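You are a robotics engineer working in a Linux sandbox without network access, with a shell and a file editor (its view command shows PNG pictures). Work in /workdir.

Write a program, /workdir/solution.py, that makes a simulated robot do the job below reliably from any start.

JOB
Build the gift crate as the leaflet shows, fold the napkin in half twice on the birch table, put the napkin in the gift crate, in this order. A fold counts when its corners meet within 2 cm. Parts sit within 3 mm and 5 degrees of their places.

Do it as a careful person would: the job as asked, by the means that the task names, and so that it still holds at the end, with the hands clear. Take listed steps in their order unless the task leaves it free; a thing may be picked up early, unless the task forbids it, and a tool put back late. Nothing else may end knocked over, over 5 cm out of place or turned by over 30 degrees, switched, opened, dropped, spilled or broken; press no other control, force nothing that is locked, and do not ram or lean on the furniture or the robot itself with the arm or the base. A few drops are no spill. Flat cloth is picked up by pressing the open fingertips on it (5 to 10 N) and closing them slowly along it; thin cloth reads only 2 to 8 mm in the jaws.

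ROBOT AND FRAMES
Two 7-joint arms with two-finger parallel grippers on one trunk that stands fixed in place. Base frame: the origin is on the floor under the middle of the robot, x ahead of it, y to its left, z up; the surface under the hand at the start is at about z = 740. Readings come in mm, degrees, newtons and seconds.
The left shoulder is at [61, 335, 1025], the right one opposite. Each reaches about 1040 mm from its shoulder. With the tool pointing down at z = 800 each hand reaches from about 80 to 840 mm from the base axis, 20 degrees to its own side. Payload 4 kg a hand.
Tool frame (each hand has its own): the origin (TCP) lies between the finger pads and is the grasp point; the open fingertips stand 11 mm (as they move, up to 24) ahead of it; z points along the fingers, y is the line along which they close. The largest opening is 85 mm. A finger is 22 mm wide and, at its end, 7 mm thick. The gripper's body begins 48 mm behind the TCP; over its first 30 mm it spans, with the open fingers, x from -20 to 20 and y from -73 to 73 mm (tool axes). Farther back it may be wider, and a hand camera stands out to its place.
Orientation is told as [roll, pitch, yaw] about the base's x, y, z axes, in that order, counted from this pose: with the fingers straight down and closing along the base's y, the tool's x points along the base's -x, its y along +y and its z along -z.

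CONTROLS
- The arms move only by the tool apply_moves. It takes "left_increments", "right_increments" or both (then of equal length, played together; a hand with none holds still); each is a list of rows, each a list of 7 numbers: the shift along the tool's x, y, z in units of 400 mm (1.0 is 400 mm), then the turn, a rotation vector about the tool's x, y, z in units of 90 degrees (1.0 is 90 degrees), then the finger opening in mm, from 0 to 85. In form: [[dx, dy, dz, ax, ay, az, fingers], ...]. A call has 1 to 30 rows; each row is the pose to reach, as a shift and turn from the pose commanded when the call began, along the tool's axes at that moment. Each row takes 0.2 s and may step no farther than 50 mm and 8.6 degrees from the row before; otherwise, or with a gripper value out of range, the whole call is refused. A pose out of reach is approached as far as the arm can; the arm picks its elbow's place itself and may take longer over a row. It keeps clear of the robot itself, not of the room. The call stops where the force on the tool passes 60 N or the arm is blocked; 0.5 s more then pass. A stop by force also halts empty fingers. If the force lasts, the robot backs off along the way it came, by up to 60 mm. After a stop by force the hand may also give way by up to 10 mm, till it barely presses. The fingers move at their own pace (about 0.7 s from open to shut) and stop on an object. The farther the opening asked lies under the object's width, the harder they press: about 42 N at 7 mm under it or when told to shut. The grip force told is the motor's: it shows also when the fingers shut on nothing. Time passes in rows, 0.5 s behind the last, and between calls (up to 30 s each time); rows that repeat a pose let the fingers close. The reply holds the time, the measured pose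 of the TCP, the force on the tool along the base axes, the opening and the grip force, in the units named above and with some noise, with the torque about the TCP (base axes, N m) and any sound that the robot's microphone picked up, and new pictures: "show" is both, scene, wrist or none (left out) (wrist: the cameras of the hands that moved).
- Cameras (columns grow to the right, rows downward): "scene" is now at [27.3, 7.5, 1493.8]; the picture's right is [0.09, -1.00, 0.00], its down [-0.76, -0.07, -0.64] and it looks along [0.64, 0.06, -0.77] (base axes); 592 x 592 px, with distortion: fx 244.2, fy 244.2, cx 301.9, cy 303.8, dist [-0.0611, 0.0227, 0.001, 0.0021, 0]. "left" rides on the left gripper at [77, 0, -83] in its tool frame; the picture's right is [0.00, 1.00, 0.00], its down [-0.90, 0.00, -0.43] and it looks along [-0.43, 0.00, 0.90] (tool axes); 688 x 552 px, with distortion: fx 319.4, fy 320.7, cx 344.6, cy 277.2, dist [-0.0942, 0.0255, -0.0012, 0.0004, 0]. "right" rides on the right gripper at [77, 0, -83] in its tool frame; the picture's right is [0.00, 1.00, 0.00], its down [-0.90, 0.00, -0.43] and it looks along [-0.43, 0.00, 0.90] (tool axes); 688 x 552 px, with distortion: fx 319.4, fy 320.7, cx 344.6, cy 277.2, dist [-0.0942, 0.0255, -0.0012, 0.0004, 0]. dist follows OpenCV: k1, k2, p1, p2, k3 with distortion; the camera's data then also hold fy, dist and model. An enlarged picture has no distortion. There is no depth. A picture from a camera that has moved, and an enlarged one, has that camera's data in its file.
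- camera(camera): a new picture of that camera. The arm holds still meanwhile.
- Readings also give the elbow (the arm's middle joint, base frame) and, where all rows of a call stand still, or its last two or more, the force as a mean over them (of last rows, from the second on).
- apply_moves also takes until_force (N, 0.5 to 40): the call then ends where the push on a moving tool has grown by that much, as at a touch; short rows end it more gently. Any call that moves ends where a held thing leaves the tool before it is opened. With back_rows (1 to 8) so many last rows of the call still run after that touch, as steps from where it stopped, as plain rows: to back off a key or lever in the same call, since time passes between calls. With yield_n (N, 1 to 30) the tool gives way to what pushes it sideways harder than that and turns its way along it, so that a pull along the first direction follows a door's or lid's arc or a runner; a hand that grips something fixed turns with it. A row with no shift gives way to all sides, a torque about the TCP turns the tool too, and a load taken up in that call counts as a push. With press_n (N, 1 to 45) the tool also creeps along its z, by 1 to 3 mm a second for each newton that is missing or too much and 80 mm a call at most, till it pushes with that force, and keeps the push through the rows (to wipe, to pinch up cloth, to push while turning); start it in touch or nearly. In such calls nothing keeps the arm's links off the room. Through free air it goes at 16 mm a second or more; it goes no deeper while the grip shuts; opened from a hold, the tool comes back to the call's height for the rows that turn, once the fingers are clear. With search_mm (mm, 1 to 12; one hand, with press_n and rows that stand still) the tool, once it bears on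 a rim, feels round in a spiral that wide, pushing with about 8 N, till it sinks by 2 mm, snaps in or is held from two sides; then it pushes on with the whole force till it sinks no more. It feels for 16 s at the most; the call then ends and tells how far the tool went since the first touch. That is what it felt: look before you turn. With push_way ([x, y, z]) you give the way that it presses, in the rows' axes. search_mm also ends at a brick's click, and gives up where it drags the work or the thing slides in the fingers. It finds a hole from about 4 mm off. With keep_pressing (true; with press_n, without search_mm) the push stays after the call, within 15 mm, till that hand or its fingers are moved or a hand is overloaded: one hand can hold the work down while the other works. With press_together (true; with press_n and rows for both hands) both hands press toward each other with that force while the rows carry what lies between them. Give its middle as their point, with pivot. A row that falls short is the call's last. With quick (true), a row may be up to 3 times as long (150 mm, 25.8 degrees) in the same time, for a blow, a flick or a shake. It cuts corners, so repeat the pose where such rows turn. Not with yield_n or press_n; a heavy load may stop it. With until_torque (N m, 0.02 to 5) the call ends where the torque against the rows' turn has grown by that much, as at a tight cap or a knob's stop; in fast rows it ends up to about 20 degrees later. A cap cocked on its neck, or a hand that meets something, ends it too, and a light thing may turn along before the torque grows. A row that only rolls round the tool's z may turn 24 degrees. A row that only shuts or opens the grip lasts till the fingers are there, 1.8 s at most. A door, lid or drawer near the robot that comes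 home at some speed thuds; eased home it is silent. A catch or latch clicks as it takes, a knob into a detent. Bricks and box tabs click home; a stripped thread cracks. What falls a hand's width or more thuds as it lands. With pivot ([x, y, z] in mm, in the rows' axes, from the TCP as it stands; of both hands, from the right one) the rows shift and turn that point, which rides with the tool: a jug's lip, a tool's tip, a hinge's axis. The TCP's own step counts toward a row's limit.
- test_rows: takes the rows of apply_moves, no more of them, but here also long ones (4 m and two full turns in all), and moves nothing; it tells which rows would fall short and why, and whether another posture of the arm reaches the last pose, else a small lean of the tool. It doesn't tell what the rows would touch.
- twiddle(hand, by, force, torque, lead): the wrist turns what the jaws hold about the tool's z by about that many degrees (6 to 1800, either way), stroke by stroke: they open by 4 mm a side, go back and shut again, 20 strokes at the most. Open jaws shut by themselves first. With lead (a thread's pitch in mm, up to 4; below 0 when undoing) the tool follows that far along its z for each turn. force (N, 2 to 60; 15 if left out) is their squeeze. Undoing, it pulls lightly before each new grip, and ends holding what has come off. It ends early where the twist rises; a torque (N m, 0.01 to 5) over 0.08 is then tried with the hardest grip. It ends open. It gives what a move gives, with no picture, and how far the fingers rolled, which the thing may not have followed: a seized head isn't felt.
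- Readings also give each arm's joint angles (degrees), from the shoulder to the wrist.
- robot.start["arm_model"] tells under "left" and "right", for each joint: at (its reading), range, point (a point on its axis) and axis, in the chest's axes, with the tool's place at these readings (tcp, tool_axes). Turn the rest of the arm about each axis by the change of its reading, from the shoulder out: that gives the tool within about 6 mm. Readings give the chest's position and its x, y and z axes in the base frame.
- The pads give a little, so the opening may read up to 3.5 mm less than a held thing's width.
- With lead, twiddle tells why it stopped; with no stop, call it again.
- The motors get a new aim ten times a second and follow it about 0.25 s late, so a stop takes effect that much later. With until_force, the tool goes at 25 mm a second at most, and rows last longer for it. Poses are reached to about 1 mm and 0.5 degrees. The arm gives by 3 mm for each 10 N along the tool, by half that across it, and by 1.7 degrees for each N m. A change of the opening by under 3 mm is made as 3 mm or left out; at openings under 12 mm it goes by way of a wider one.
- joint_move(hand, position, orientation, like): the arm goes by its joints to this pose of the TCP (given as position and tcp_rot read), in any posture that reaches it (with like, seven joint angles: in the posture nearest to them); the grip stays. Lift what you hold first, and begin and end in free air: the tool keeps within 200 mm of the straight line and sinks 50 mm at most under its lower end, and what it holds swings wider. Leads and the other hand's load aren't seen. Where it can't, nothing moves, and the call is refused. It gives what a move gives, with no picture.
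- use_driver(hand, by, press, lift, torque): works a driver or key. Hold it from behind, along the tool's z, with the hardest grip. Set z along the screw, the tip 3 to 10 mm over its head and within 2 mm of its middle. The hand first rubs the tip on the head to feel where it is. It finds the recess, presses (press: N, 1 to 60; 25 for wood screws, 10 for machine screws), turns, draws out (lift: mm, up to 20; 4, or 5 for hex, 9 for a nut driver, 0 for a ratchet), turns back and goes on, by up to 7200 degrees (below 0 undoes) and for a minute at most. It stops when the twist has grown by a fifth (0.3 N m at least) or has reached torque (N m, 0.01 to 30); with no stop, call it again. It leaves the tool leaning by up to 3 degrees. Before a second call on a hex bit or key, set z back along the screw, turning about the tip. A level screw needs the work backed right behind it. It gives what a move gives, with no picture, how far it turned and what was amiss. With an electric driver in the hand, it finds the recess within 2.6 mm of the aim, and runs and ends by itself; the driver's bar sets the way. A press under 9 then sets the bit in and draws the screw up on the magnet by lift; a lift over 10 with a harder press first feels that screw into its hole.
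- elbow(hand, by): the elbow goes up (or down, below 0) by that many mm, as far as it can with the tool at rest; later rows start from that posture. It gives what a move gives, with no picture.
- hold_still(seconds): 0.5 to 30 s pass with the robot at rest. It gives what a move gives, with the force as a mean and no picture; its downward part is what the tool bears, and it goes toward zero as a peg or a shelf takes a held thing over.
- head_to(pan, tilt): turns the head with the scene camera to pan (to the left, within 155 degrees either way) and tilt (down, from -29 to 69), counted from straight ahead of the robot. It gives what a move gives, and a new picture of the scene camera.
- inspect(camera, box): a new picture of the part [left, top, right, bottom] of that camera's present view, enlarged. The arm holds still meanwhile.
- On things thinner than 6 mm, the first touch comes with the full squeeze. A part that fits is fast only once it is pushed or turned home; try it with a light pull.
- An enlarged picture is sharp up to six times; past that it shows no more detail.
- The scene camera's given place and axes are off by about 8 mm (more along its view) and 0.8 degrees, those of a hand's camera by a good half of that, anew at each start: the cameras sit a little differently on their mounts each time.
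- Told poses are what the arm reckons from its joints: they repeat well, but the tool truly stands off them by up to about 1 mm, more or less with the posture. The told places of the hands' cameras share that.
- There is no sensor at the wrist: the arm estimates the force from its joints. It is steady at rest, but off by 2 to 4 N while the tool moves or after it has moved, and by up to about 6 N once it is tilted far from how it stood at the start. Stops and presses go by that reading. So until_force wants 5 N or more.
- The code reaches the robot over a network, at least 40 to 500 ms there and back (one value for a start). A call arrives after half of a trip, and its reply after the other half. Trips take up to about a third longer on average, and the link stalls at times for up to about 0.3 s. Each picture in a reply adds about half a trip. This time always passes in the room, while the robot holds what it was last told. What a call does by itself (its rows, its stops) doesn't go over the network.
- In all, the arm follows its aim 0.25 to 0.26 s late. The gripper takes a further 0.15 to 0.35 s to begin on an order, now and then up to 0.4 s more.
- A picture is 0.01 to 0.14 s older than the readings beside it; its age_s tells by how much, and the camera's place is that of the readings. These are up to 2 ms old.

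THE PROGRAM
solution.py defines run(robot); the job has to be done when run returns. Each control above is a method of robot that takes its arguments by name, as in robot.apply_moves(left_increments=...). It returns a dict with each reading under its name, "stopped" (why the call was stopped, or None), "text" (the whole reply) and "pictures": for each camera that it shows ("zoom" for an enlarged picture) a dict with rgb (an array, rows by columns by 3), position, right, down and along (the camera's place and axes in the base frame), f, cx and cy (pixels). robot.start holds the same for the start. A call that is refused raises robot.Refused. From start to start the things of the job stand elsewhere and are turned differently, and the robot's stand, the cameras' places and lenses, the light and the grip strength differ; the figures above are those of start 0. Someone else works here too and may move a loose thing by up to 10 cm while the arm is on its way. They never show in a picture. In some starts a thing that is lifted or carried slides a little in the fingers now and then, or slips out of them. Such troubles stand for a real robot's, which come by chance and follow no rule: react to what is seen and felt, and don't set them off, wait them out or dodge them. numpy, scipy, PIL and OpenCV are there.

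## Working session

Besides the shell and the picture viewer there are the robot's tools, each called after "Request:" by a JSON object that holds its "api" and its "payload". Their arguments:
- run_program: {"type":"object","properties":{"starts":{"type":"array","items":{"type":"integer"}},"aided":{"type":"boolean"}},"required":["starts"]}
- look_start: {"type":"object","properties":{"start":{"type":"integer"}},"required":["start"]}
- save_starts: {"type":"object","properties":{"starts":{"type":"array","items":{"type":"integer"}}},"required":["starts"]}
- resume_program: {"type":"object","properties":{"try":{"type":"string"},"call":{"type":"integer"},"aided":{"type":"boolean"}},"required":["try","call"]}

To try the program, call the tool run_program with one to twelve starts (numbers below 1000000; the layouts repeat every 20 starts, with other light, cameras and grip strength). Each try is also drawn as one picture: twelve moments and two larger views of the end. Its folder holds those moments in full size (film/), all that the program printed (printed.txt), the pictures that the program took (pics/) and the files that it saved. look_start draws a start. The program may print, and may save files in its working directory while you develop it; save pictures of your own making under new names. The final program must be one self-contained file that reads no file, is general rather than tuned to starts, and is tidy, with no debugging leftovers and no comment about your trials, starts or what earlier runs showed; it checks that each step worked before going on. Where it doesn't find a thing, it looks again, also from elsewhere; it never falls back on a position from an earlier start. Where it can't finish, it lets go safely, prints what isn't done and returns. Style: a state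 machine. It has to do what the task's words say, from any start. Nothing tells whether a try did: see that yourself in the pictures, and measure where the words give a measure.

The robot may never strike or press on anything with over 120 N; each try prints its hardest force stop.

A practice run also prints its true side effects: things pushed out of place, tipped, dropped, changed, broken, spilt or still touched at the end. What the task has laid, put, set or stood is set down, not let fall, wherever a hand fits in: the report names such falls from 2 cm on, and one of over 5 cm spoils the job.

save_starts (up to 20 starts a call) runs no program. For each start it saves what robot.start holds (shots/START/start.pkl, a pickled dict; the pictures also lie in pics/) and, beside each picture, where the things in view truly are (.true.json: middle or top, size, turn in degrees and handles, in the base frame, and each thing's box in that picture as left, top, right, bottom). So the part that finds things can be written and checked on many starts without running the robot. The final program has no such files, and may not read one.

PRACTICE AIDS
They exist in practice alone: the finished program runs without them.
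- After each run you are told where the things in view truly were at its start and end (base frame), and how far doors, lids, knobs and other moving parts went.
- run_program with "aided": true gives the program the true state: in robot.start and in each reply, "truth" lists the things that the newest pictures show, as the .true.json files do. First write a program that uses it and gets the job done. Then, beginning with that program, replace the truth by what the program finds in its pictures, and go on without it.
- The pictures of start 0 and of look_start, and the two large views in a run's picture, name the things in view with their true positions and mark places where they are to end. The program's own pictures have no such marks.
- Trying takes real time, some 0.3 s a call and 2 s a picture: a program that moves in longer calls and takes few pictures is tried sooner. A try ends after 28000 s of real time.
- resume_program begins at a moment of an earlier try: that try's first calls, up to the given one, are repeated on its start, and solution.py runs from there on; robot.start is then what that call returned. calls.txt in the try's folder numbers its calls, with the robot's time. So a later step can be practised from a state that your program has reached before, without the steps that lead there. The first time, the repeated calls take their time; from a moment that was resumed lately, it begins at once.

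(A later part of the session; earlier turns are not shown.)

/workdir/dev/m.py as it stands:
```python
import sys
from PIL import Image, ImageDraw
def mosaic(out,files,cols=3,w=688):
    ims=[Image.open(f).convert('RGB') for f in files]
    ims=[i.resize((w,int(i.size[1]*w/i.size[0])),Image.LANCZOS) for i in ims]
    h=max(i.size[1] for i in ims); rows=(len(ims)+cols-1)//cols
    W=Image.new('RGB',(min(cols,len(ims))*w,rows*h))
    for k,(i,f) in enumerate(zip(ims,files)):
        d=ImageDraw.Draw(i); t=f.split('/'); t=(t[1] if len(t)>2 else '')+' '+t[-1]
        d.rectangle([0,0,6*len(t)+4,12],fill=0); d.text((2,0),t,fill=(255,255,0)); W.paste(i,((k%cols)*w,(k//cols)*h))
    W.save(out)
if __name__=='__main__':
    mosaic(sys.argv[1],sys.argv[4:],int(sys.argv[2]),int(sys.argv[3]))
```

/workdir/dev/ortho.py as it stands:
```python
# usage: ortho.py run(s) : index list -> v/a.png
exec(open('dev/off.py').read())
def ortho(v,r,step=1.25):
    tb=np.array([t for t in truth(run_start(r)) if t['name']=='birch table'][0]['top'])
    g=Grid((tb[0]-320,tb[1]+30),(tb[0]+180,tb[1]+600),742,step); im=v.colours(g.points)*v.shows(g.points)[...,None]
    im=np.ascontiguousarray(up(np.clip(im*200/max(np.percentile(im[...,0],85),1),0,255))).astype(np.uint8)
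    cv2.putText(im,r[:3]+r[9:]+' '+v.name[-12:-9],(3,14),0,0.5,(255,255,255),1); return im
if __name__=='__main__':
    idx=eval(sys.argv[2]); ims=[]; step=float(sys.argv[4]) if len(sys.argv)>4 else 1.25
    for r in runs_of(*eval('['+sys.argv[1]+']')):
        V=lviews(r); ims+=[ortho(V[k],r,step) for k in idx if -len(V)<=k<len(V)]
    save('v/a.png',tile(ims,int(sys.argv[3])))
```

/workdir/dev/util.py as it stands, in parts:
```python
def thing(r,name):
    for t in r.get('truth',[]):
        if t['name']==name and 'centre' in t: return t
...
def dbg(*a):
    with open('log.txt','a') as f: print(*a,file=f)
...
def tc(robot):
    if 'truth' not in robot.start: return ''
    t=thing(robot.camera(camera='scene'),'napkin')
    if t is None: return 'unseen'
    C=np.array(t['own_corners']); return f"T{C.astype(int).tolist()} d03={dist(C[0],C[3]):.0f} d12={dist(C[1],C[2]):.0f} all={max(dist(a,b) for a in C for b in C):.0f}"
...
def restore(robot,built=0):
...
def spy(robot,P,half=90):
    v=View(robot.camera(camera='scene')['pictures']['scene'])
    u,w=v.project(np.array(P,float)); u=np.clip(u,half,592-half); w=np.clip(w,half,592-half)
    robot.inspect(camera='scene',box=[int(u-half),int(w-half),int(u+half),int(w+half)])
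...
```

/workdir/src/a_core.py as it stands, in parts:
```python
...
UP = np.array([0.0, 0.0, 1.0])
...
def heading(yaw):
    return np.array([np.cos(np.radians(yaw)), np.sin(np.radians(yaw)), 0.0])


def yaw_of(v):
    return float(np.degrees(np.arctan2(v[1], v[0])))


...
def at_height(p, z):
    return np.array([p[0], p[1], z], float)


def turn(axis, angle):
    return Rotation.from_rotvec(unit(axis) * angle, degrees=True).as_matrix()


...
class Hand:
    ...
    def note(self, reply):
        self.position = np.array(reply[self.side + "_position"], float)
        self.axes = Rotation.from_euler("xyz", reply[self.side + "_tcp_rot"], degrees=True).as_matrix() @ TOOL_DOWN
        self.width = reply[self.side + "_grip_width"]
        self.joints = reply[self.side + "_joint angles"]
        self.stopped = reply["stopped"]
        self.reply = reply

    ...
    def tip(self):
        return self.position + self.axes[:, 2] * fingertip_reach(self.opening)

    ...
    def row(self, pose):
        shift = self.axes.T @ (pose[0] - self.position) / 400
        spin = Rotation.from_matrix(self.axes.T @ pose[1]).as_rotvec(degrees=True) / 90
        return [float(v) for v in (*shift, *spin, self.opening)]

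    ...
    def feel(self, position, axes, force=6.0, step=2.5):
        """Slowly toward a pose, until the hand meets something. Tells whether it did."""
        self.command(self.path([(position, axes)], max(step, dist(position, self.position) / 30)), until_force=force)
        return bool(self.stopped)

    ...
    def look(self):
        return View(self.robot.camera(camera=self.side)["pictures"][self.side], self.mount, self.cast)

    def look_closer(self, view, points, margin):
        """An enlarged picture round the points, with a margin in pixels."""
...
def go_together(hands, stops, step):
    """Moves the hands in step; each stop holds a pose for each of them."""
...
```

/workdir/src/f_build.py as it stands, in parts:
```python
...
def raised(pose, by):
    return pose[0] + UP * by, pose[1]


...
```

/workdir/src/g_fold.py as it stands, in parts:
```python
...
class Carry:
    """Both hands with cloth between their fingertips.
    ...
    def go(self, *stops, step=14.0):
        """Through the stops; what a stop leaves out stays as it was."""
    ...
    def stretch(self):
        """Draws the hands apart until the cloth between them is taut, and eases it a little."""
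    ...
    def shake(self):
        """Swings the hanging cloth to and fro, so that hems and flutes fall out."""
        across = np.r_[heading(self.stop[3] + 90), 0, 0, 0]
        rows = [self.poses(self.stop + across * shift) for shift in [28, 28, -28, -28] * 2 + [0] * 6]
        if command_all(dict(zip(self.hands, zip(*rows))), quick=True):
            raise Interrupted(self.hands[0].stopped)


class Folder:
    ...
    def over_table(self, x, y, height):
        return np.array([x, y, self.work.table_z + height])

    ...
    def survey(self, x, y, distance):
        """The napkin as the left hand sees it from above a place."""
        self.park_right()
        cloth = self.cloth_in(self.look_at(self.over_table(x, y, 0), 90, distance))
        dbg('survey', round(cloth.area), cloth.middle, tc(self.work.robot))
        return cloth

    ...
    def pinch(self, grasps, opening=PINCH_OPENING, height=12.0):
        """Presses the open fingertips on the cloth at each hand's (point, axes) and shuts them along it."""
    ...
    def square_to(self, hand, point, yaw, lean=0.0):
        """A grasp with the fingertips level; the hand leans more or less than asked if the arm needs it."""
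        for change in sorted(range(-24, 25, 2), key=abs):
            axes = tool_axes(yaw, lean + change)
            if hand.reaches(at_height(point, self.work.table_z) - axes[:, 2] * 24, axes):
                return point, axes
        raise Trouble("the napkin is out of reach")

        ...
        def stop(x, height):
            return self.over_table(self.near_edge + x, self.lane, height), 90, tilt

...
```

```bash
cd /workdir; sed -n '163,180p' runs/031_start114/calls.txt; cat runs/030_start117/calls.txt | sed -n '90,130p' | tr '\n' ';'
cat > dev/e20.py <<'E'
def run(robot):
    w,f=restore(robot); L,R=w.left,w.right; L.opening=R.opening=0.0
    c=Carry(L,R)
    def rep(s): dbg(s,tc(robot),[h.tip.round() for h in c.hands],[h.width for h in c.hands])
    rep('start')
    robot.hold_still(seconds=10); rep('wait')
    base=[h.pose for h in c.hands]
    def tilt(a,step=15):
        M=turn(heading(c.stop[3]+90),a); mid=c.middle
        go_together(c.hands,[[(mid+M@(h0[0]+h0[1][:,2]*24-mid)-h0[1][:,2]*24+UP*abs(np.sin(np.radians(a)))*150,h0[1]) for h0 in base]],step)
    for a in (20,0,-20,0):
        tilt(a); rep(f'tilt {a}')
    shake(c,[0,25,0]); shake(c,[0,45,0]); shake(c,[0,12,0],n=3,hold=1)
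    rep('end')
E
bash dev/mk e20 031_start114
```

```text
163 376.6 s apply_moves
164 387.7 s apply_moves
165 388.1 s camera
166 392.8 s apply_moves
167 393.1 s camera
168 398.2 s apply_moves
169 400.3 s apply_moves
170 401.4 s apply_moves
171 405.2 s apply_moves
172 405.6 s camera
173 408.4 s apply_moves
174 415.3 s apply_moves
175 416.4 s apply_moves
176 416.8 s camera
177 419.1 s apply_moves
178 421.1 s apply_moves
179 424.8 s apply_moves
180 428.5 s apply_moves
90 210.9 s apply_moves;91 212.8 s apply_moves;92 215.6 s apply_moves;93 217.9 s apply_moves;94 218.2 s camera;95 218.7 s camera;96 219.9 s apply_moves;97 220.9 s apply_moves;98 221.2 s camera;99 221.9 s camera;100 224.6 s apply_moves;101 227.7 s apply_moves;102 229.2 s apply_moves;103 230.2 s apply_moves;104 231.2 s apply_moves;105 232.2 s apply_moves;106 233.3 s apply_moves;107 235.6 s apply_moves;108 237.0 s apply_moves;109 238.1 s apply_moves;110 239.1 s apply_moves;111 241.4 s apply_moves;112 247.8 s apply_moves;113 248.2 s camera;114 252.2 s apply_moves;115 252.5 s camera;116 252.9 s camera;117 253.4 s inspect;118 255.7 s apply_moves;119 257.2 s apply_moves;120 257.5 s camera;121 260.9 s apply_moves;122 261.2 s camera;123 265.2 s apply_moves;124 265.6 s camera;125 268.1 s apply_moves;126 268.4 s camera;127 268.9 s camera;128 269.4 s inspect;129 273.0 s apply_moves;130 279.2 s apply_moves;
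```

```bash
cd /workdir; bash dev/mk e20 031_start114,031_start117
```

```text
(no output)
```

Request:
{"api": "resume_program", "payload": {"try": "030_start117", "call": 114, "aided": true}}

```text
start 117: the program ran to its end; ended at 288 s after 19 calls; force stops 0; side effects: gift napkin is still touched; picture: runs/032_start117/film.png
truly, at the start (base frame, mm): gift crate middle [406.0, -103.0, 770.0], turned -93.0 degrees; purple slat middle [252.0, -412.0, 752.0], turned -90.0 degrees; purple slat middle [287.0, -414.0, 752.0], turned -90.0 degrees; orange slat middle [465.0, -413.0, 752.0], turned -90.0 degrees; orange slat middle [500.0, -415.0, 752.0], turned -90.0 degrees; purple slat middle [323.0, -416.0, 752.0], turned -90.0 degrees; purple slat middle [358.0, -412.0, 752.0], turned -90.0 degrees; orange slat middle [536.0, -417.0, 752.0], turned -90.0 degrees; orange slat middle [571.0, -413.0, 752.0], turned -90.0 degrees; purple slat middle [394.0, -414.0, 752.0], turned -90.0 degrees; purple slat middle [429.0, -417.0, 752.0], turned -90.0 degrees; napkin middle [630.0, 402.0, 759.0], its own corners [[590.0, 515.0, 745.0], [524.0, 346.0, 756.0], [666.0, 286.0, 745.0], [737.0, 453.0, 745.0]], 30% lying open; birch table top [498.0, 0.0, 740.0], turned -90.0 degrees; gift crate top [406.0, -103.0, 751.0], turned -93.0 degrees; slat board middle [412.0, -414.0, 744.0], turned -90.0 degrees; crate leaflet middle [646.0, -44.0, 873.0], turned -89.0 degrees
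truly, at the end (base frame, mm): gift crate middle [406.0, -103.0, 770.0], turned -93.0 degrees; purple slat middle [252.0, -412.0, 752.0], turned -90.0 degrees; purple slat middle [287.0, -414.0, 752.0], turned -90.0 degrees; orange slat middle [465.0, -413.0, 752.0], turned -90.0 degrees; orange slat middle [500.0, -415.0, 752.0], turned -90.0 degrees; purple slat middle [323.0, -416.0, 752.0], turned -90.0 degrees; purple slat middle [358.0, -412.0, 752.0], turned -90.0 degrees; orange slat middle [536.0, -417.0, 752.0], turned -90.0 degrees; orange slat middle [571.0, -413.0, 752.0], turned -90.0 degrees; purple slat middle [394.0, -414.0, 752.0], turned -90.0 degrees; purple slat middle [429.0, -417.0, 752.0], turned -90.0 degrees; napkin middle [438.0, 304.0, 867.0], its own corners [[451.0, 471.0, 800.0], [452.0, 164.0, 792.0], [440.0, 143.0, 792.0], [434.0, 461.0, 796.0]], 11% lying open; birch table top [498.0, 0.0, 740.0], turned -90.0 degrees; gift crate top [406.0, -103.0, 751.0], turned -93.0 degrees; napkin tray middle [631.0, 400.0, 748.0], turned -111.0 degrees; crate leaflet middle [646.0, -44.0, 873.0], turned -89.0 degrees
```

```bash
cd /workdir; bash dev/lg 32
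```

```text
#### runs/032_start117
edges 205.0 585.687058671921 300.687058671921
tray [631.9 399.75 756.13] -21.0
start T[[452,472,801],[456,166,793],[443,144,791],[429,456,795]] d03=29 d12=26 all=328 [([437.,438.,939.]),([439.,161.,937.])] [1.9,1.9]
wait T[[450,472,801],[455,166,793],[442,144,791],[427,456,795]] d03=29 d12=26 all=328 [([437.,438.,939.]),([439.,161.,937.])] [1.9,1.9]
tilt 20 T[[450,419,812],[484,144,904],[416,129,897],[434,403,799]] d03=26 d12=70 all=304 [([437.,430.,942.]),([ 439.,169.,1035.])] [1.9,1.9]
tilt 0 T[[452,473,802],[453,166,793],[439,144,792],[433,460,797]] d03=24 d12=26 all=329 [([437.,438.,939.]),([441.,161.,937.])] [1.9,1.9]
tilt -20 T[[467,472,905],[449,218,809],[437,201,808],[425,463,901]] d03=43 d12=21 all=289 [([ 437.,429.,1037.]),([438.,170.,941.])] [1.9,1.9]
tilt 0 T[[454,472,803],[453,165,792],[441,144,792],[438,460,797]] d03=21 d12=24 all=328 [([436.,438.,939.]),([440.,161.,937.])] [1.9,1.9]
shake [0,25,0] 2 None [1.9,1.9] T[[450,471,801],[452,165,793],[440,143,792],[434,461,797]] d03=19 d12=25 all=328
shake [0,45,0] 2 None [1.9,1.9] T[[450,471,801],[452,164,793],[441,143,793],[433,461,796]] d03=20 d12=24 all=328
shake [0,12,0] 1 None [1.9,1.9] T[[450,471,800],[452,164,792],[440,143,792],[434,461,796]] d03=19 d12=24 all=328
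end T[[451,471,801],[450,164,792],[440,143,792],[434,460,796]] d03=21 d12=23 all=328 [([437.,438.,938.]),([439.,161.,937.])] [1.9,1.9]
```

```bash
cd /workdir; grep -n "" runs/031_start114/calls.txt | sed -n '145,146p'; ls runs/031_start114/pics | grep -E "14[0-9]_.*png"
cat >> dev/util.py <<'E'
def corners(robot): return np.array(thing(robot.camera(camera='scene'),'napkin')['own_corners'],float)
def unpinch(f,hands,opening,press=5):
    rows=[[0.0]*6+[float(x)] for x in (0,0,*np.arange(12,opening+1,3),opening,opening)]
    r=f.work.robot.apply_moves(**{h.side+'_increments':rows for h in hands},**({'press_n':press} if press else {}))
    for h in hands: h.note(r); h.opening=opening
E
cat > dev/e21.py <<'E'
def run(robot):
    w,f=restore(robot); L,R=w.left,w.right
    for op,extra in ((40,8),(30,6),(24,5),(18,5)):
        C=corners(robot); yaw=yaw_of(C[0]-C[1])-90; a,s=heading(yaw),heading(yaw+90)
        g={h:f.square_to(h,c+a*(op/2+extra)-s*h.sign*12,yaw+90*h.sign) for h,c in ((L,C[0]),(R,C[1]))}
        dbg('== opening',op,C[:2].tolist())
        ok=f.pinch(g,op,8)
        go_together((L,R),[[raised(h.pose,70) for h in (L,R)]],14)
        C2=corners(robot); dbg('up',[(c-h.tip).round().tolist() for h,c in ((L,C2[0]),(R,C2[1]))],L.width,R.width)
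        spy(robot,L.tip,50)
        go_together((L,R),[[raised(h.pose,-64) for h in (L,R)]],14)
        for h in (L,R): h.feel(*raised(h.pose,-12),5)
        unpinch(f,(L,R),op)
        go_together((L,R),[[raised(h.pose,60) for h in (L,R)]],14)
        dbg('back',(corners(robot)-C)[:2].tolist())
    f.survey(f.near_edge + 170, f.lane - 30, 290)
E
bash dev/mk e21 031_start114,031_start117
```

```text
145:145 343.2 s apply_moves
146:146 343.6 s camera
140_scene.png
145_left.png
146_scene.png
```

Request:
{"api": "resume_program", "payload": {"try": "031_start114", "call": 146, "aided": true}}

```text
start 114: the program ran to its end; ended at 520 s after 104 calls; force stops 0; side effects: none; picture: runs/033_start114/film.png
truly, at the start (base frame, mm): gift crate middle [502.0, -185.0, 770.0], turned -80.0 degrees; purple slat middle [348.0, -468.0, 752.0], turned -90.0 degrees; purple slat middle [384.0, -470.0, 752.0], turned -90.0 degrees; orange slat middle [561.0, -468.0, 752.0], turned -90.0 degrees; orange slat middle [597.0, -470.0, 752.0], turned -90.0 degrees; purple slat middle [419.0, -472.0, 752.0], turned -90.0 degrees; purple slat middle [455.0, -468.0, 752.0], turned -90.0 degrees; orange slat middle [733.0, -479.0, 744.0], turned -98.0 degrees; orange slat middle [668.0, -468.0, 752.0], turned -90.0 degrees; purple slat middle [490.0, -470.0, 752.0], turned -90.0 degrees; purple slat middle [526.0, -472.0, 752.0], turned -90.0 degrees; napkin middle [757.0, 267.0, 759.0], its own corners [[659.0, 336.0, 745.0], [704.0, 160.0, 756.0], [855.0, 194.0, 745.0], [815.0, 371.0, 745.0]], 30% lying open; birch table top [598.0, -50.0, 740.0], turned -90.0 degrees; gift crate top [502.0, -185.0, 751.0], turned -80.0 degrees; slat board middle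 [508.0, -470.0, 744.0], turned -90.0 degrees; crate leaflet middle [766.0, -105.0, 873.0], turned -91.0 degrees
truly, at the end (base frame, mm): gift crate middle [502.0, -185.0, 770.0], turned -80.0 degrees; purple slat middle [348.0, -468.0, 752.0], turned -90.0 degrees; purple slat middle [384.0, -470.0, 752.0], turned -90.0 degrees; orange slat middle [561.0, -468.0, 752.0], turned -90.0 degrees; orange slat middle [597.0, -470.0, 752.0], turned -90.0 degrees; purple slat middle [419.0, -472.0, 752.0], turned -90.0 degrees; purple slat middle [455.0, -468.0, 752.0], turned -90.0 degrees; orange slat middle [733.0, -479.0, 744.0], turned -98.0 degrees; orange slat middle [668.0, -468.0, 752.0], turned -90.0 degrees; purple slat middle [490.0, -470.0, 752.0], turned -90.0 degrees; purple slat middle [526.0, -472.0, 752.0], turned -90.0 degrees; napkin middle [462.0, 249.0, 744.0], its own corners [[477.0, 418.0, 751.0], [413.0, 109.0, 743.0], [426.0, 81.0, 741.0], [392.0, 395.0, 743.0]], 45% lying open; birch table top [598.0, -50.0, 740.0], turned -90.0 degrees; gift crate top [502.0, -185.0, 751.0], turned -80.0 degrees; slat board middle [508.0, -470.0, 744.0], turned -90.0 degrees; napkin tray middle [756.0, 266.0, 748.0], turned -76.0 degrees
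```

```bash
cd /workdir; cat runs/033*/log.txt | cut -c1-200; tail -3 runs/033*/printed.txt; python3 dev/m.py v/a.png 4 450 runs/033*/pics/*zoom.png
```

```text
mount L [-1.51 -0.2   3.19  0.13 -0.1   0.01]
cast [ 0.04 -0.08]
edges 303.0 541.2162671460868 256.2162671460868
tray [760.14 266.   756.01] 15.0
== opening 40 [[407.0, 440.0, 742.0], [392.0, 122.0, 741.0]]
touch [array([434.6 , 427.42, 741.4 ]), array([421.05, 133.25, 741.5 ])]
pinch [7.6, 4.0] T[[439, 430, 744], [420, 114, 741], [419, 92, 741], [408, 410, 743]] d03=37 d12=22 all=339
up [[3.0, 3.0, 2.0], [-1.0, -20.0, -0.0]] 7.6 2.1
back [[44.0, -14.0, 17.0], [25.0, -9.0, 15.0]]
== opening 30 [[451.0, 426.0, 759.0], [417.0, 113.0, 756.0]]
touch [array([470.97, 411.43, 742.33]), array([440.34, 124.1 , 741.83])]
pinch [1.1, 3.2] T[[469, 426, 741], [420, 113, 749], [414, 97, 753], [388, 410, 743]] d03=83 d12=18 all=334
up [[-7.0, -7.0, -66.0], [-24.0, -13.0, 11.0]] 0.0 2.1
back [[-3.0, -17.0, -15.0], [-9.0, -19.0, -2.0]]
== opening 24 [[448.0, 409.0, 744.0], [408.0, 94.0, 754.0]]
touch [array([463.91, 394.88, 742.12]), array([426.26, 104.11, 742.62])]
pinch [2.5, 0.8] T[[459, 409, 741], [426, 94, 742], [416, 77, 741], [395, 395, 743]] d03=66 d12=20 all=335
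up [[4.0, 18.0, -6.0], [-6.0, 5.0, -57.0]] 2.5 0.8
back [[32.0, 6.0, 6.0], [4.0, 14.0, -10.0]]
== opening 18 [[480.0, 415.0, 750.0], [412.0, 108.0, 744.0]]
touch [array([491.31, 400.34, 743.07]), array([428.13, 116.92, 742.37])]
pinch [0.4, 1.1] T[[485, 415, 742], [421, 108, 741], [430, 81, 741], [401, 397, 743]] d03=86 d12=28 all=338
up [[-6.0, 16.0, -58.0], [-7.0, -10.0, -65.0]] 0.0 0.0
back [[-3.0, 3.0, 1.0], [1.0, 1.0, -1.0]]
survey 38566 [458.38 243.56 742.  ] T[[477, 418, 751], [413, 109, 743], [426, 81, 741], [392, 395, 743]] d03=88 d12=31 all=341
```

```bash
cd /workdir; awk '{ if ($4=="camera" && p=="camera") printf "%s(%s) ", $1,$2; p=$4 }' runs/031_start114/calls.txt; echo; awk '{ if ($4=="camera" && p=="camera") printf "%s(%s) ", $1,$2; p=$4 }' runs/031_start117/calls.txt; echo; head -3 runs/031_start114/calls.txt; ls runs/031_start114/pics | grep left.png | tr '\n' ' '; cat runs/031_start114/pics/145_left.json | head -c 600
```

```text
38(88.6) 47(108.4) 64(148.9) 96(225.0) 123(289.3) 152(354.6) 183(432.9) 
38(83.8) 47(106.6) 61(137.6) 88(208.2) 119(281.5) 151(353.0) 
1 2.5 s apply_moves
2 3.6 s apply_moves
3 16.4 s joint_move
000_left.png 030_left.png 033_left.png 035_left.png 038_left.png 040_left.png 044_left.png 047_left.png 058_left.png 079_left.png 116_left.png 145_left.png 175_left.png 207_left.png {"position": [472.4, 149.9, 1112.3], "right": [-1.0, -0.002, -0.0036], "down": [-0.0034, 0.903, 0.4297], "along": [0.0024, 0.4297, -0.903], "f": 319.4, "cx": 344.6, "cy": 277.2, "fy": 320.7, "dist": [-0.0942, 0.0255, -0.0012, 0.0004, 0], "model": "radial", "age_s": 0.091}
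```

```bash
cd /workdir; cat > dev/at <<'E'
cd /workdir; for d in runs/$(printf %03d $1)_*; do echo -n "$d: "; awk '{ if ($4=="camera" && p=="camera") printf "%s ", $1; p=$4 }' $d/calls.txt; echo; done
E
```

```text
(no output)
```

Request:
{"api": "resume_program", "payload": {"try": "031_start114", "call": 123, "aided": true}}

```text
start 114: the program crashed; ended at 403 s after 66 calls; force stops 0; side effects: gift napkin is still touched; picture: runs/034_start114/film.png
truly, at the start (base frame, mm): gift crate middle [502.0, -185.0, 770.0], turned -80.0 degrees; purple slat middle [348.0, -468.0, 752.0], turned -90.0 degrees; purple slat middle [384.0, -470.0, 752.0], turned -90.0 degrees; orange slat middle [561.0, -468.0, 752.0], turned -90.0 degrees; orange slat middle [597.0, -470.0, 752.0], turned -90.0 degrees; purple slat middle [419.0, -472.0, 752.0], turned -90.0 degrees; purple slat middle [455.0, -468.0, 752.0], turned -90.0 degrees; orange slat middle [733.0, -479.0, 744.0], turned -98.0 degrees; orange slat middle [668.0, -468.0, 752.0], turned -90.0 degrees; purple slat middle [490.0, -470.0, 752.0], turned -90.0 degrees; purple slat middle [526.0, -472.0, 752.0], turned -90.0 degrees; napkin middle [757.0, 267.0, 759.0], its own corners [[659.0, 336.0, 745.0], [704.0, 160.0, 756.0], [855.0, 194.0, 745.0], [815.0, 371.0, 745.0]], 30% lying open; birch table top [598.0, -50.0, 740.0], turned -90.0 degrees; gift crate top [502.0, -185.0, 751.0], turned -80.0 degrees; slat board middle [508.0, -470.0, 744.0], turned -90.0 degrees; crate leaflet middle [766.0, -105.0, 873.0], turned -91.0 degrees
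truly, at the end (base frame, mm): gift crate middle [502.0, -185.0, 770.0], turned -80.0 degrees; purple slat middle [348.0, -468.0, 752.0], turned -90.0 degrees; purple slat middle [384.0, -470.0, 752.0], turned -90.0 degrees; orange slat middle [561.0, -468.0, 752.0], turned -90.0 degrees; orange slat middle [597.0, -470.0, 752.0], turned -90.0 degrees; purple slat middle [419.0, -472.0, 752.0], turned -90.0 degrees; purple slat middle [455.0, -468.0, 752.0], turned -90.0 degrees; orange slat middle [733.0, -479.0, 744.0], turned -98.0 degrees; orange slat middle [668.0, -468.0, 752.0], turned -90.0 degrees; purple slat middle [490.0, -470.0, 752.0], turned -90.0 degrees; purple slat middle [526.0, -472.0, 752.0], turned -90.0 degrees; napkin middle [443.0, 274.0, 746.0], its own corners [[345.0, 426.0, 755.0], [308.0, 131.0, 741.0], [496.0, 119.0, 742.0], [469.0, 431.0, 745.0]], 67% lying open; birch table top [598.0, -50.0, 740.0], turned -90.0 degrees; gift crate top [502.0, -185.0, 751.0], turned -80.0 degrees; napkin tray middle [756.0, 266.0, 748.0], turned -76.0 degrees
Traceback (most recent call last):
  File "solution.py", line 1679, in run
    go_together((L,R),[[raised(h.pose,70) for h in (L,R)]],14)
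    ~~~~~~~~~~~^^^^^^^^^^^^^^^^^^^^^^^^^^^^^^^^^^^^^^^^^^^^^^^
  File "solution.py", line 354, in go_together
    raise Interrupted(hands[0].stopped)
<run_path>.Interrupted: stopped in row 3 (right hand): the held thing left the tool; the commanded pose is now the measured one
```

```bash
cd /workdir; tail -n +5 runs/034*/log.txt | cut -c1-200; tail -3 runs/034*/printed.txt; python3 dev/m.py v/a.png 4 400 runs/034*/pics/*zoom.png
```

```text
== opening 40 [[347.0, 440.0, 742.0], [331.0, 124.0, 741.0]]
touch [array([374.12, 426.9 , 741.5 ]), array([359.64, 134.66, 741.2 ])]
pinch [2.1, 2.1] T[[368, 440, 740], [348, 125, 740], [516, 107, 742], [520, 422, 745]] d03=153 d12=169 all=364
up [[-4.0, 10.0, -11.0], [-5.0, -11.0, -14.0]] 2.1 2.1
back [[-11.0, -5.0, 0.0], [3.0, -3.0, 0.0]]
== opening 30 [[336.0, 435.0, 742.0], [334.0, 121.0, 741.0]]
touch [array([356.88, 422.68, 741.33]), array([355.32, 133.56, 741.33])]
pinch [2.9, 2.5] T[[350, 436, 740], [344, 123, 741], [501, 118, 742], [479, 429, 745]] d03=129 d12=157 all=352
up [[-8.0, 11.0, -9.0], [-6.0, -11.0, -13.0]] 2.5 2.5
back [[-5.0, 0.0, -1.0], [-5.0, 0.0, 0.0]]
== opening 24 [[331.0, 435.0, 741.0], [329.0, 121.0, 741.0]]
touch [array([348.58, 423.54, 741.52]), array([345.9 , 133.46, 741.22])]
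pinch [2.1, 0.4] T[[341, 437, 740], [326, 125, 743], [497, 119, 742], [468, 430, 745]] d03=127 d12=171 all=354
  File "solution.py", line 354, in go_together
    raise Interrupted(hands[0].stopped)
<run_path>.Interrupted: stopped in row 3 (right hand): the held thing left the tool; the commanded pose is now the measured one
```

```bash
cd /workdir; mkdir -p keep/src_hang; cp src/*.py keep/src_hang/
cat > dev/e22.py <<'E'
OP,INSET,SIDE=44,31,14
def pick(f,cs,yaws,leans=(0,0),sides=(SIDE,SIDE)):
    L,R=f.left,f.right; yaw=yaw_of(cs[0]-cs[1]); a,s=heading(yaw-90),heading(yaw)
    g={h:f.square_to(h,c+a*INSET-s*h.sign*sd,yaw+y,ln) for h,c,y,ln,sd in zip((L,R),cs,yaws,leans,sides)}
    f.pinch(g,OP,10); return Carry(L,R)
def zooms(f,cs):
    for h,c in zip((f.left,f.right),cs):
        v=h.look(); h.look_closer(v,np.array([c]),50)
def fold_back(f,c,ts):
    robot=f.work.robot; yaw=yaw_of(ts[0]-ts[1]); a=heading(yaw-90); m=at_height(np.mean(ts,0),f.work.table_z)
    land=INSET+OP/2; free=320-land; xf=(free+land)/2
    def s(x,h): return (m+a*x+UP*h,yaw)
    c.go(s(xf,free-xf),s(land+50,60),s(land-2,17),step=10); dbg('near',tc(robot),[h.tip.round() for h in c.hands])
    for h in c.hands: h.look()
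    c.go(s(land+2,6),step=4)
    for h in c.hands: h.feel(*raised(h.pose,-12),5)
    dbg('landed',tc(robot),[h.tip.round() for h in c.hands])
    rows={h:[] for h in c.hands}
    for x in (0,0,*np.arange(12,OP+1,4),OP,OP):
        for h in c.hands:
            h.opening=float(x); rows[h].append(h.row((h.position-a*x/2,h.axes)))
    r=robot.apply_moves(**{h.side+'_increments':rows[h] for h in c.hands},press_n=5)
    for h in c.hands: h.note(r)
    dbg('opened',tc(robot),[h.tip.round() for h in c.hands])
    go_together(c.hands,[[raised(h.pose,70) for h in c.hands]],14)
    dbg('FOLDED',tc(robot))
def by_y(C): return C[np.argsort(-C[:,1])]
def fold1(f):
    robot=f.work.robot; C=corners(robot); i=np.argsort(C[:,0])
    c=pick(f,by_y(C[i[:2]]),(0,-180))
    c.go((c.middle + UP * 50,), (f.over_table(f.near_edge + 170, f.lane, 300), 90, 0, c.span - 10), step=20)
    c.stretch(); c.shake(); dbg('hang',tc(robot),[h.tip.round() for h in c.hands])
    def stop(x,h): return (f.over_table(f.near_edge+x,f.lane,h),90,0)
    c.go(stop(-18,295),step=22); c.go(stop(-18,235),stop(60,215),stop(230,125),stop(295,110))
    dbg('half laid',tc(robot)); ts=by_y(corners(robot)[i[2:]]); zooms(f,ts)
    fold_back(f,c,ts)
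def run(robot):
    w,f=restore(robot)
    fold1(f)
    f.survey(f.near_edge + 170, f.lane - 30, 270)
E
bash dev/mk e22 031_start114,031_start117,031_start101; bash dev/at 31
```

```text
runs/031_start101: 39 48 66 96 125 153 
runs/031_start105: 39 48 62 
runs/031_start114: 38 47 64 96 123 152 183 
runs/031_start117: 38 47 61 88 119 151 
```

Request:
{"api": "resume_program", "payload": {"try": "031_start114", "call": 96, "aided": true}}

```text
start 114: the program ran to its end; ended at 311 s after 44 calls; force stops 0; side effects: none; picture: runs/035_start114/film.png
truly, at the start (base frame, mm): gift crate middle [502.0, -185.0, 770.0], turned -80.0 degrees; purple slat middle [348.0, -468.0, 752.0], turned -90.0 degrees; purple slat middle [384.0, -470.0, 752.0], turned -90.0 degrees; orange slat middle [561.0, -468.0, 752.0], turned -90.0 degrees; orange slat middle [597.0, -470.0, 752.0], turned -90.0 degrees; purple slat middle [419.0, -472.0, 752.0], turned -90.0 degrees; purple slat middle [455.0, -468.0, 752.0], turned -90.0 degrees; orange slat middle [733.0, -479.0, 744.0], turned -98.0 degrees; orange slat middle [668.0, -468.0, 752.0], turned -90.0 degrees; purple slat middle [490.0, -470.0, 752.0], turned -90.0 degrees; purple slat middle [526.0, -472.0, 752.0], turned -90.0 degrees; napkin middle [757.0, 267.0, 759.0], its own corners [[659.0, 336.0, 745.0], [704.0, 160.0, 756.0], [855.0, 194.0, 745.0], [815.0, 371.0, 745.0]], 30% lying open; birch table top [598.0, -50.0, 740.0], turned -90.0 degrees; gift crate top [502.0, -185.0, 751.0], turned -80.0 degrees; slat board middle [508.0, -470.0, 744.0], turned -90.0 degrees; crate leaflet middle [766.0, -105.0, 873.0], turned -91.0 degrees
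truly, at the end (base frame, mm): gift crate middle [502.0, -185.0, 770.0], turned -80.0 degrees; purple slat middle [348.0, -468.0, 752.0], turned -90.0 degrees; purple slat middle [384.0, -470.0, 752.0], turned -90.0 degrees; orange slat middle [561.0, -468.0, 752.0], turned -90.0 degrees; orange slat middle [597.0, -470.0, 752.0], turned -90.0 degrees; purple slat middle [419.0, -472.0, 752.0], turned -90.0 degrees; purple slat middle [455.0, -468.0, 752.0], turned -90.0 degrees; orange slat middle [733.0, -479.0, 744.0], turned -98.0 degrees; orange slat middle [668.0, -468.0, 752.0], turned -90.0 degrees; purple slat middle [490.0, -470.0, 752.0], turned -90.0 degrees; purple slat middle [526.0, -472.0, 752.0], turned -90.0 degrees; napkin middle [457.0, 266.0, 744.0], its own corners [[353.0, 415.0, 742.0], [384.0, 112.0, 741.0], [399.0, 107.0, 741.0], [417.0, 420.0, 741.0]], 50% lying open; birch table top [598.0, -50.0, 740.0], turned -90.0 degrees; gift crate top [502.0, -185.0, 751.0], turned -80.0 degrees; slat board middle [508.0, -470.0, 744.0], turned -90.0 degrees; napkin tray middle [756.0, 266.0, 748.0], turned -76.0 degrees
```

```bash
cd /workdir; tail -n +5 runs/035*/log.txt | sed 's/array//g; s/  */ /g' | cut -c1-200; tail -3 runs/035*/printed.txt; python3 dev/m.py v/a.png 4 460 $(ls runs/035*/pics/*.png | grep -v scene | grep -v /000)
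```

```text
touch [([390.35, 415.3 , 741.72]), ([387.26, 122.84, 741.22])]
pinch [3.2, 9.1] T[[494, 355, 745], [500, 131, 742], [374, 110, 740], [370, 430, 743]] d03=145 d12=128 all=326
taut 301.38740072810316 [2.1, 9.1] [[1.3, -3.8, 0.1], [0.5, 0.8, -1.7]]
hang T[[480, 397, 775], [454, 113, 775], [469, 96, 1028], [463, 412, 1013]] d03=239 d12=254 all=393 [([ 473., 405., 1040.]), ([ 473., 107., 1039.])]
half laid T[[392, 421, 743], [395, 109, 741], [594, 96, 839], [587, 412, 824]] d03=211 d12=222 all=395
near T[[385, 423, 742], [402, 110, 741], [440, 106, 746], [456, 422, 741]] d03=71 d12=39 all=322 [([443., 415., 757.]), ([445., 117., 758.])]
landed T[[383, 421, 742], [401, 111, 741], [440, 106, 741], [450, 422, 741]] d03=67 d12=39 all=320 [([448., 414., 743.]), ([451., 117., 742.])]
opened T[[352, 415, 741], [384, 114, 742], [401, 106, 741], [417, 419, 741]] d03=65 d12=19 all=313 [([427., 414., 742.]), ([429., 118., 742.])]
FOLDED T[[353, 415, 742], [384, 112, 741], [399, 107, 741], [417, 420, 741]] d03=64 d12=16 all=314
survey 39710 [462.11 255.57 742. ] T[[353, 415, 742], [384, 112, 741], [399, 107, 741], [417, 420, 741]] d03=64 d12=16 all=314
```

View /workdir/v/a.png

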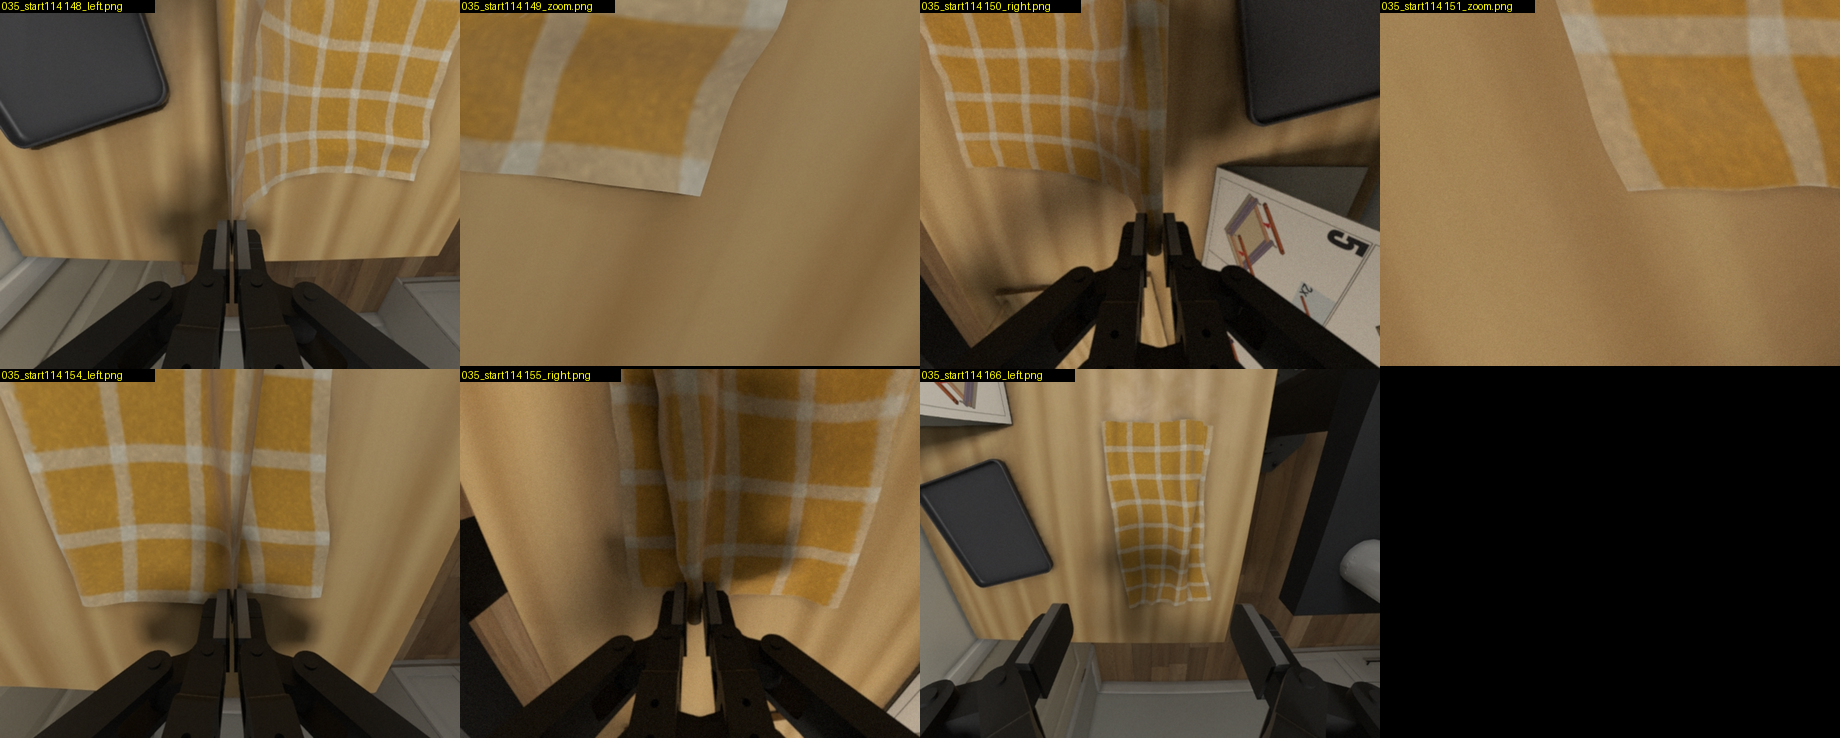

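```bash
cd /workdir; cat > dev/e23.py <<'E'
def run(robot):
    w,f=restore(robot); L,R=w.left,w.right
    C=corners(robot); i=np.argsort(C[:,0])[:2]; i=i[np.argsort(-C[i,1])]; cs=C[i]
    yaw=yaw_of(cs[0]-cs[1])-90; a,s=heading(yaw),heading(yaw+90); g={}
    for h,c,(dx,dy,hy) in zip((L,R),cs,VAR):
        g[h]=f.square_to(h,c+a*dx-s*h.sign*dy,yaw+hy*h.sign)
    f.pinch(g,OP,8)
    def rep(t): C=corners(robot)[i]; dbg(t,[(c-h.tip).round().tolist() for h,c in zip((L,R),C)],L.width,R.width); return C
    rep('pinched'); c=Carry(L,R); m=at_height(c.middle,w.table_z); y=c.stop[3]
    c.go((m+a*30+UP*40,),(m+a*95+UP*95,),step=12); rep('up')
    c.go((m+a*170+UP*25,),(m+a*190+UP*7,y,TILT),step=10); C=rep('down'); tips=[h.tip for h in (L,R)]
    unpinch(f,(L,R),40,0); rep('open')
    go_together((L,R),[[raised(h.pose,70) for h in (L,R)]],10)
    dbg('END',[(c-t).round().tolist() for t,c in zip(tips,corners(robot)[i])])
    f.survey(m[0]+130, f.lane - 30, 240)
E
mkv(){ bash dev/mk e23 031_start114; echo "$1" >> solution.py; }; declare -f mkv > dev/mkv.sh; mkv "OP=30;TILT=0;VAR=[(14,12,90),(20,12,90)]"
```

```text
(no output)
```

Request:
{"api": "resume_program", "payload": {"try": "031_start114", "call": 123, "aided": true}}

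```text
start 114: the program ran to its end; ended at 341 s after 27 calls; force stops 0; side effects: none; picture: runs/036_start114/film.png
truly, at the start (base frame, mm): gift crate middle [502.0, -185.0, 770.0], turned -80.0 degrees; purple slat middle [348.0, -468.0, 752.0], turned -90.0 degrees; purple slat middle [384.0, -470.0, 752.0], turned -90.0 degrees; orange slat middle [561.0, -468.0, 752.0], turned -90.0 degrees; orange slat middle [597.0, -470.0, 752.0], turned -90.0 degrees; purple slat middle [419.0, -472.0, 752.0], turned -90.0 degrees; purple slat middle [455.0, -468.0, 752.0], turned -90.0 degrees; orange slat middle [733.0, -479.0, 744.0], turned -98.0 degrees; orange slat middle [668.0, -468.0, 752.0], turned -90.0 degrees; purple slat middle [490.0, -470.0, 752.0], turned -90.0 degrees; purple slat middle [526.0, -472.0, 752.0], turned -90.0 degrees; napkin middle [757.0, 267.0, 759.0], its own corners [[659.0, 336.0, 745.0], [704.0, 160.0, 756.0], [855.0, 194.0, 745.0], [815.0, 371.0, 745.0]], 30% lying open; birch table top [598.0, -50.0, 740.0], turned -90.0 degrees; gift crate top [502.0, -185.0, 751.0], turned -80.0 degrees; slat board middle [508.0, -470.0, 744.0], turned -90.0 degrees; crate leaflet middle [766.0, -105.0, 873.0], turned -91.0 degrees
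truly, at the end (base frame, mm): gift crate middle [502.0, -185.0, 770.0], turned -80.0 degrees; purple slat middle [348.0, -468.0, 752.0], turned -90.0 degrees; purple slat middle [384.0, -470.0, 752.0], turned -90.0 degrees; orange slat middle [561.0, -468.0, 752.0], turned -90.0 degrees; orange slat middle [597.0, -470.0, 752.0], turned -90.0 degrees; purple slat middle [419.0, -472.0, 752.0], turned -90.0 degrees; purple slat middle [455.0, -468.0, 752.0], turned -90.0 degrees; orange slat middle [733.0, -479.0, 744.0], turned -98.0 degrees; orange slat middle [668.0, -468.0, 752.0], turned -90.0 degrees; purple slat middle [490.0, -470.0, 752.0], turned -90.0 degrees; purple slat middle [526.0, -472.0, 752.0], turned -90.0 degrees; napkin middle [521.0, 261.0, 743.0], its own corners [[562.0, 429.0, 754.0], [531.0, 131.0, 754.0], [527.0, 100.0, 742.0], [524.0, 419.0, 744.0]], 41% lying open; birch table top [598.0, -50.0, 740.0], turned -90.0 degrees; gift crate top [502.0, -185.0, 751.0], turned -80.0 degrees; napkin tray middle [756.0, 266.0, 748.0], turned -76.0 degrees; slat board middle [508.0, -470.0, 744.0], turned -90.0 degrees
```

```bash
cd /workdir; . dev/mkv.sh; mkv "OP=34;TILT=0;VAR=[(3,21,180),(18,18,135)]"
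```

```text
(no output)
```

Request:
{"api": "resume_program", "payload": {"try": "031_start114", "call": 123, "aided": true}}

```text
start 114: the program ran to its end; ended at 342 s after 28 calls; force stops 0; side effects: none; picture: runs/037_start114/film.png
truly, at the start (base frame, mm): gift crate middle [502.0, -185.0, 770.0], turned -80.0 degrees; purple slat middle [348.0, -468.0, 752.0], turned -90.0 degrees; purple slat middle [384.0, -470.0, 752.0], turned -90.0 degrees; orange slat middle [561.0, -468.0, 752.0], turned -90.0 degrees; orange slat middle [597.0, -470.0, 752.0], turned -90.0 degrees; purple slat middle [419.0, -472.0, 752.0], turned -90.0 degrees; purple slat middle [455.0, -468.0, 752.0], turned -90.0 degrees; orange slat middle [733.0, -479.0, 744.0], turned -98.0 degrees; orange slat middle [668.0, -468.0, 752.0], turned -90.0 degrees; purple slat middle [490.0, -470.0, 752.0], turned -90.0 degrees; purple slat middle [526.0, -472.0, 752.0], turned -90.0 degrees; napkin middle [757.0, 267.0, 759.0], its own corners [[659.0, 336.0, 745.0], [704.0, 160.0, 756.0], [855.0, 194.0, 745.0], [815.0, 371.0, 745.0]], 30% lying open; birch table top [598.0, -50.0, 740.0], turned -90.0 degrees; gift crate top [502.0, -185.0, 751.0], turned -80.0 degrees; slat board middle [508.0, -470.0, 744.0], turned -90.0 degrees; crate leaflet middle [766.0, -105.0, 873.0], turned -91.0 degrees
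truly, at the end (base frame, mm): gift crate middle [502.0, -185.0, 770.0], turned -80.0 degrees; purple slat middle [348.0, -468.0, 752.0], turned -90.0 degrees; purple slat middle [384.0, -470.0, 752.0], turned -90.0 degrees; orange slat middle [561.0, -468.0, 752.0], turned -90.0 degrees; orange slat middle [597.0, -470.0, 752.0], turned -90.0 degrees; purple slat middle [419.0, -472.0, 752.0], turned -90.0 degrees; purple slat middle [455.0, -468.0, 752.0], turned -90.0 degrees; orange slat middle [733.0, -479.0, 744.0], turned -98.0 degrees; orange slat middle [668.0, -468.0, 752.0], turned -90.0 degrees; purple slat middle [490.0, -470.0, 752.0], turned -90.0 degrees; purple slat middle [526.0, -472.0, 752.0], turned -90.0 degrees; napkin middle [530.0, 267.0, 744.0], its own corners [[536.0, 420.0, 747.0], [513.0, 134.0, 742.0], [518.0, 110.0, 742.0], [529.0, 423.0, 744.0]], 36% lying open; birch table top [598.0, -50.0, 740.0], turned -90.0 degrees; gift crate top [502.0, -185.0, 751.0], turned -80.0 degrees; napkin tray middle [756.0, 266.0, 748.0], turned -76.0 degrees; slat board middle [508.0, -470.0, 744.0], turned -90.0 degrees
```

```bash
cd /workdir; for r in 036 037; do tail -n +5 runs/$r*/log.txt | sed 's/array//g; s/  */ /g' | cut -c1-200; tail -3 runs/$r*/printed.txt; done; python3 dev/ortho.py 36,37 "[-1]" 2 0.8
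```

```text
touch [([360.34, 427.14, 741.33]), ([352.35, 135.58, 741.33])]
pinch [2.5, 4.0] T[[362, 438, 741], [342, 126, 740], [518, 106, 742], [521, 421, 745]] d03=160 d12=177 all=367
pinched [[0.0, 11.0, -0.0], [-11.0, -11.0, -1.0]] 2.5 4.0
up [[-0.0, 12.0, -1.0], [-8.0, -3.0, -12.0]] 2.5 1.5
down [[-0.0, 11.0, -1.0], [-14.0, -2.0, -1.0]] 2.5 2.1
open [[11.0, 10.0, 5.0], [-11.0, 4.0, 6.0]] 40.5 39.5
END [[11.0, 10.0, 7.0], [-13.0, 4.0, 6.0]]
survey 37628 [517.13 258.52 742. ] T[[562, 429, 754], [531, 131, 754], [527, 100, 742], [524, 419, 744]] d03=41 d12=33 all=331
touch [([349.2 , 418.5 , 741.56]), ([349.97, 141.03, 741.16])]
pinch [2.1, 1.1] T[[348, 419, 740], [328, 127, 741], [518, 109, 742], [521, 423, 745]] d03=173 d12=191 all=354
pinched [[-1.0, 1.0, -1.0], [-22.0, -16.0, -0.0]] 2.1 1.1
up [[-1.0, 0.0, -1.0], [-18.0, 2.0, -17.0]] 2.1 0.8
down [[-2.0, 1.0, -1.0], [-23.0, 6.0, -5.0]] 2.1 0.8
open [[-5.0, 8.0, -1.0], [-27.0, 5.0, -7.0]] 39.5 39.5
END [[-4.0, 10.0, 0.0], [-27.0, 1.0, -6.0]]
survey 31232 [530.89 261.21 742. ] T[[536, 420, 747], [513, 134, 742], [518, 110, 742], [529, 423, 744]] d03=8 d12=25 all=313
```

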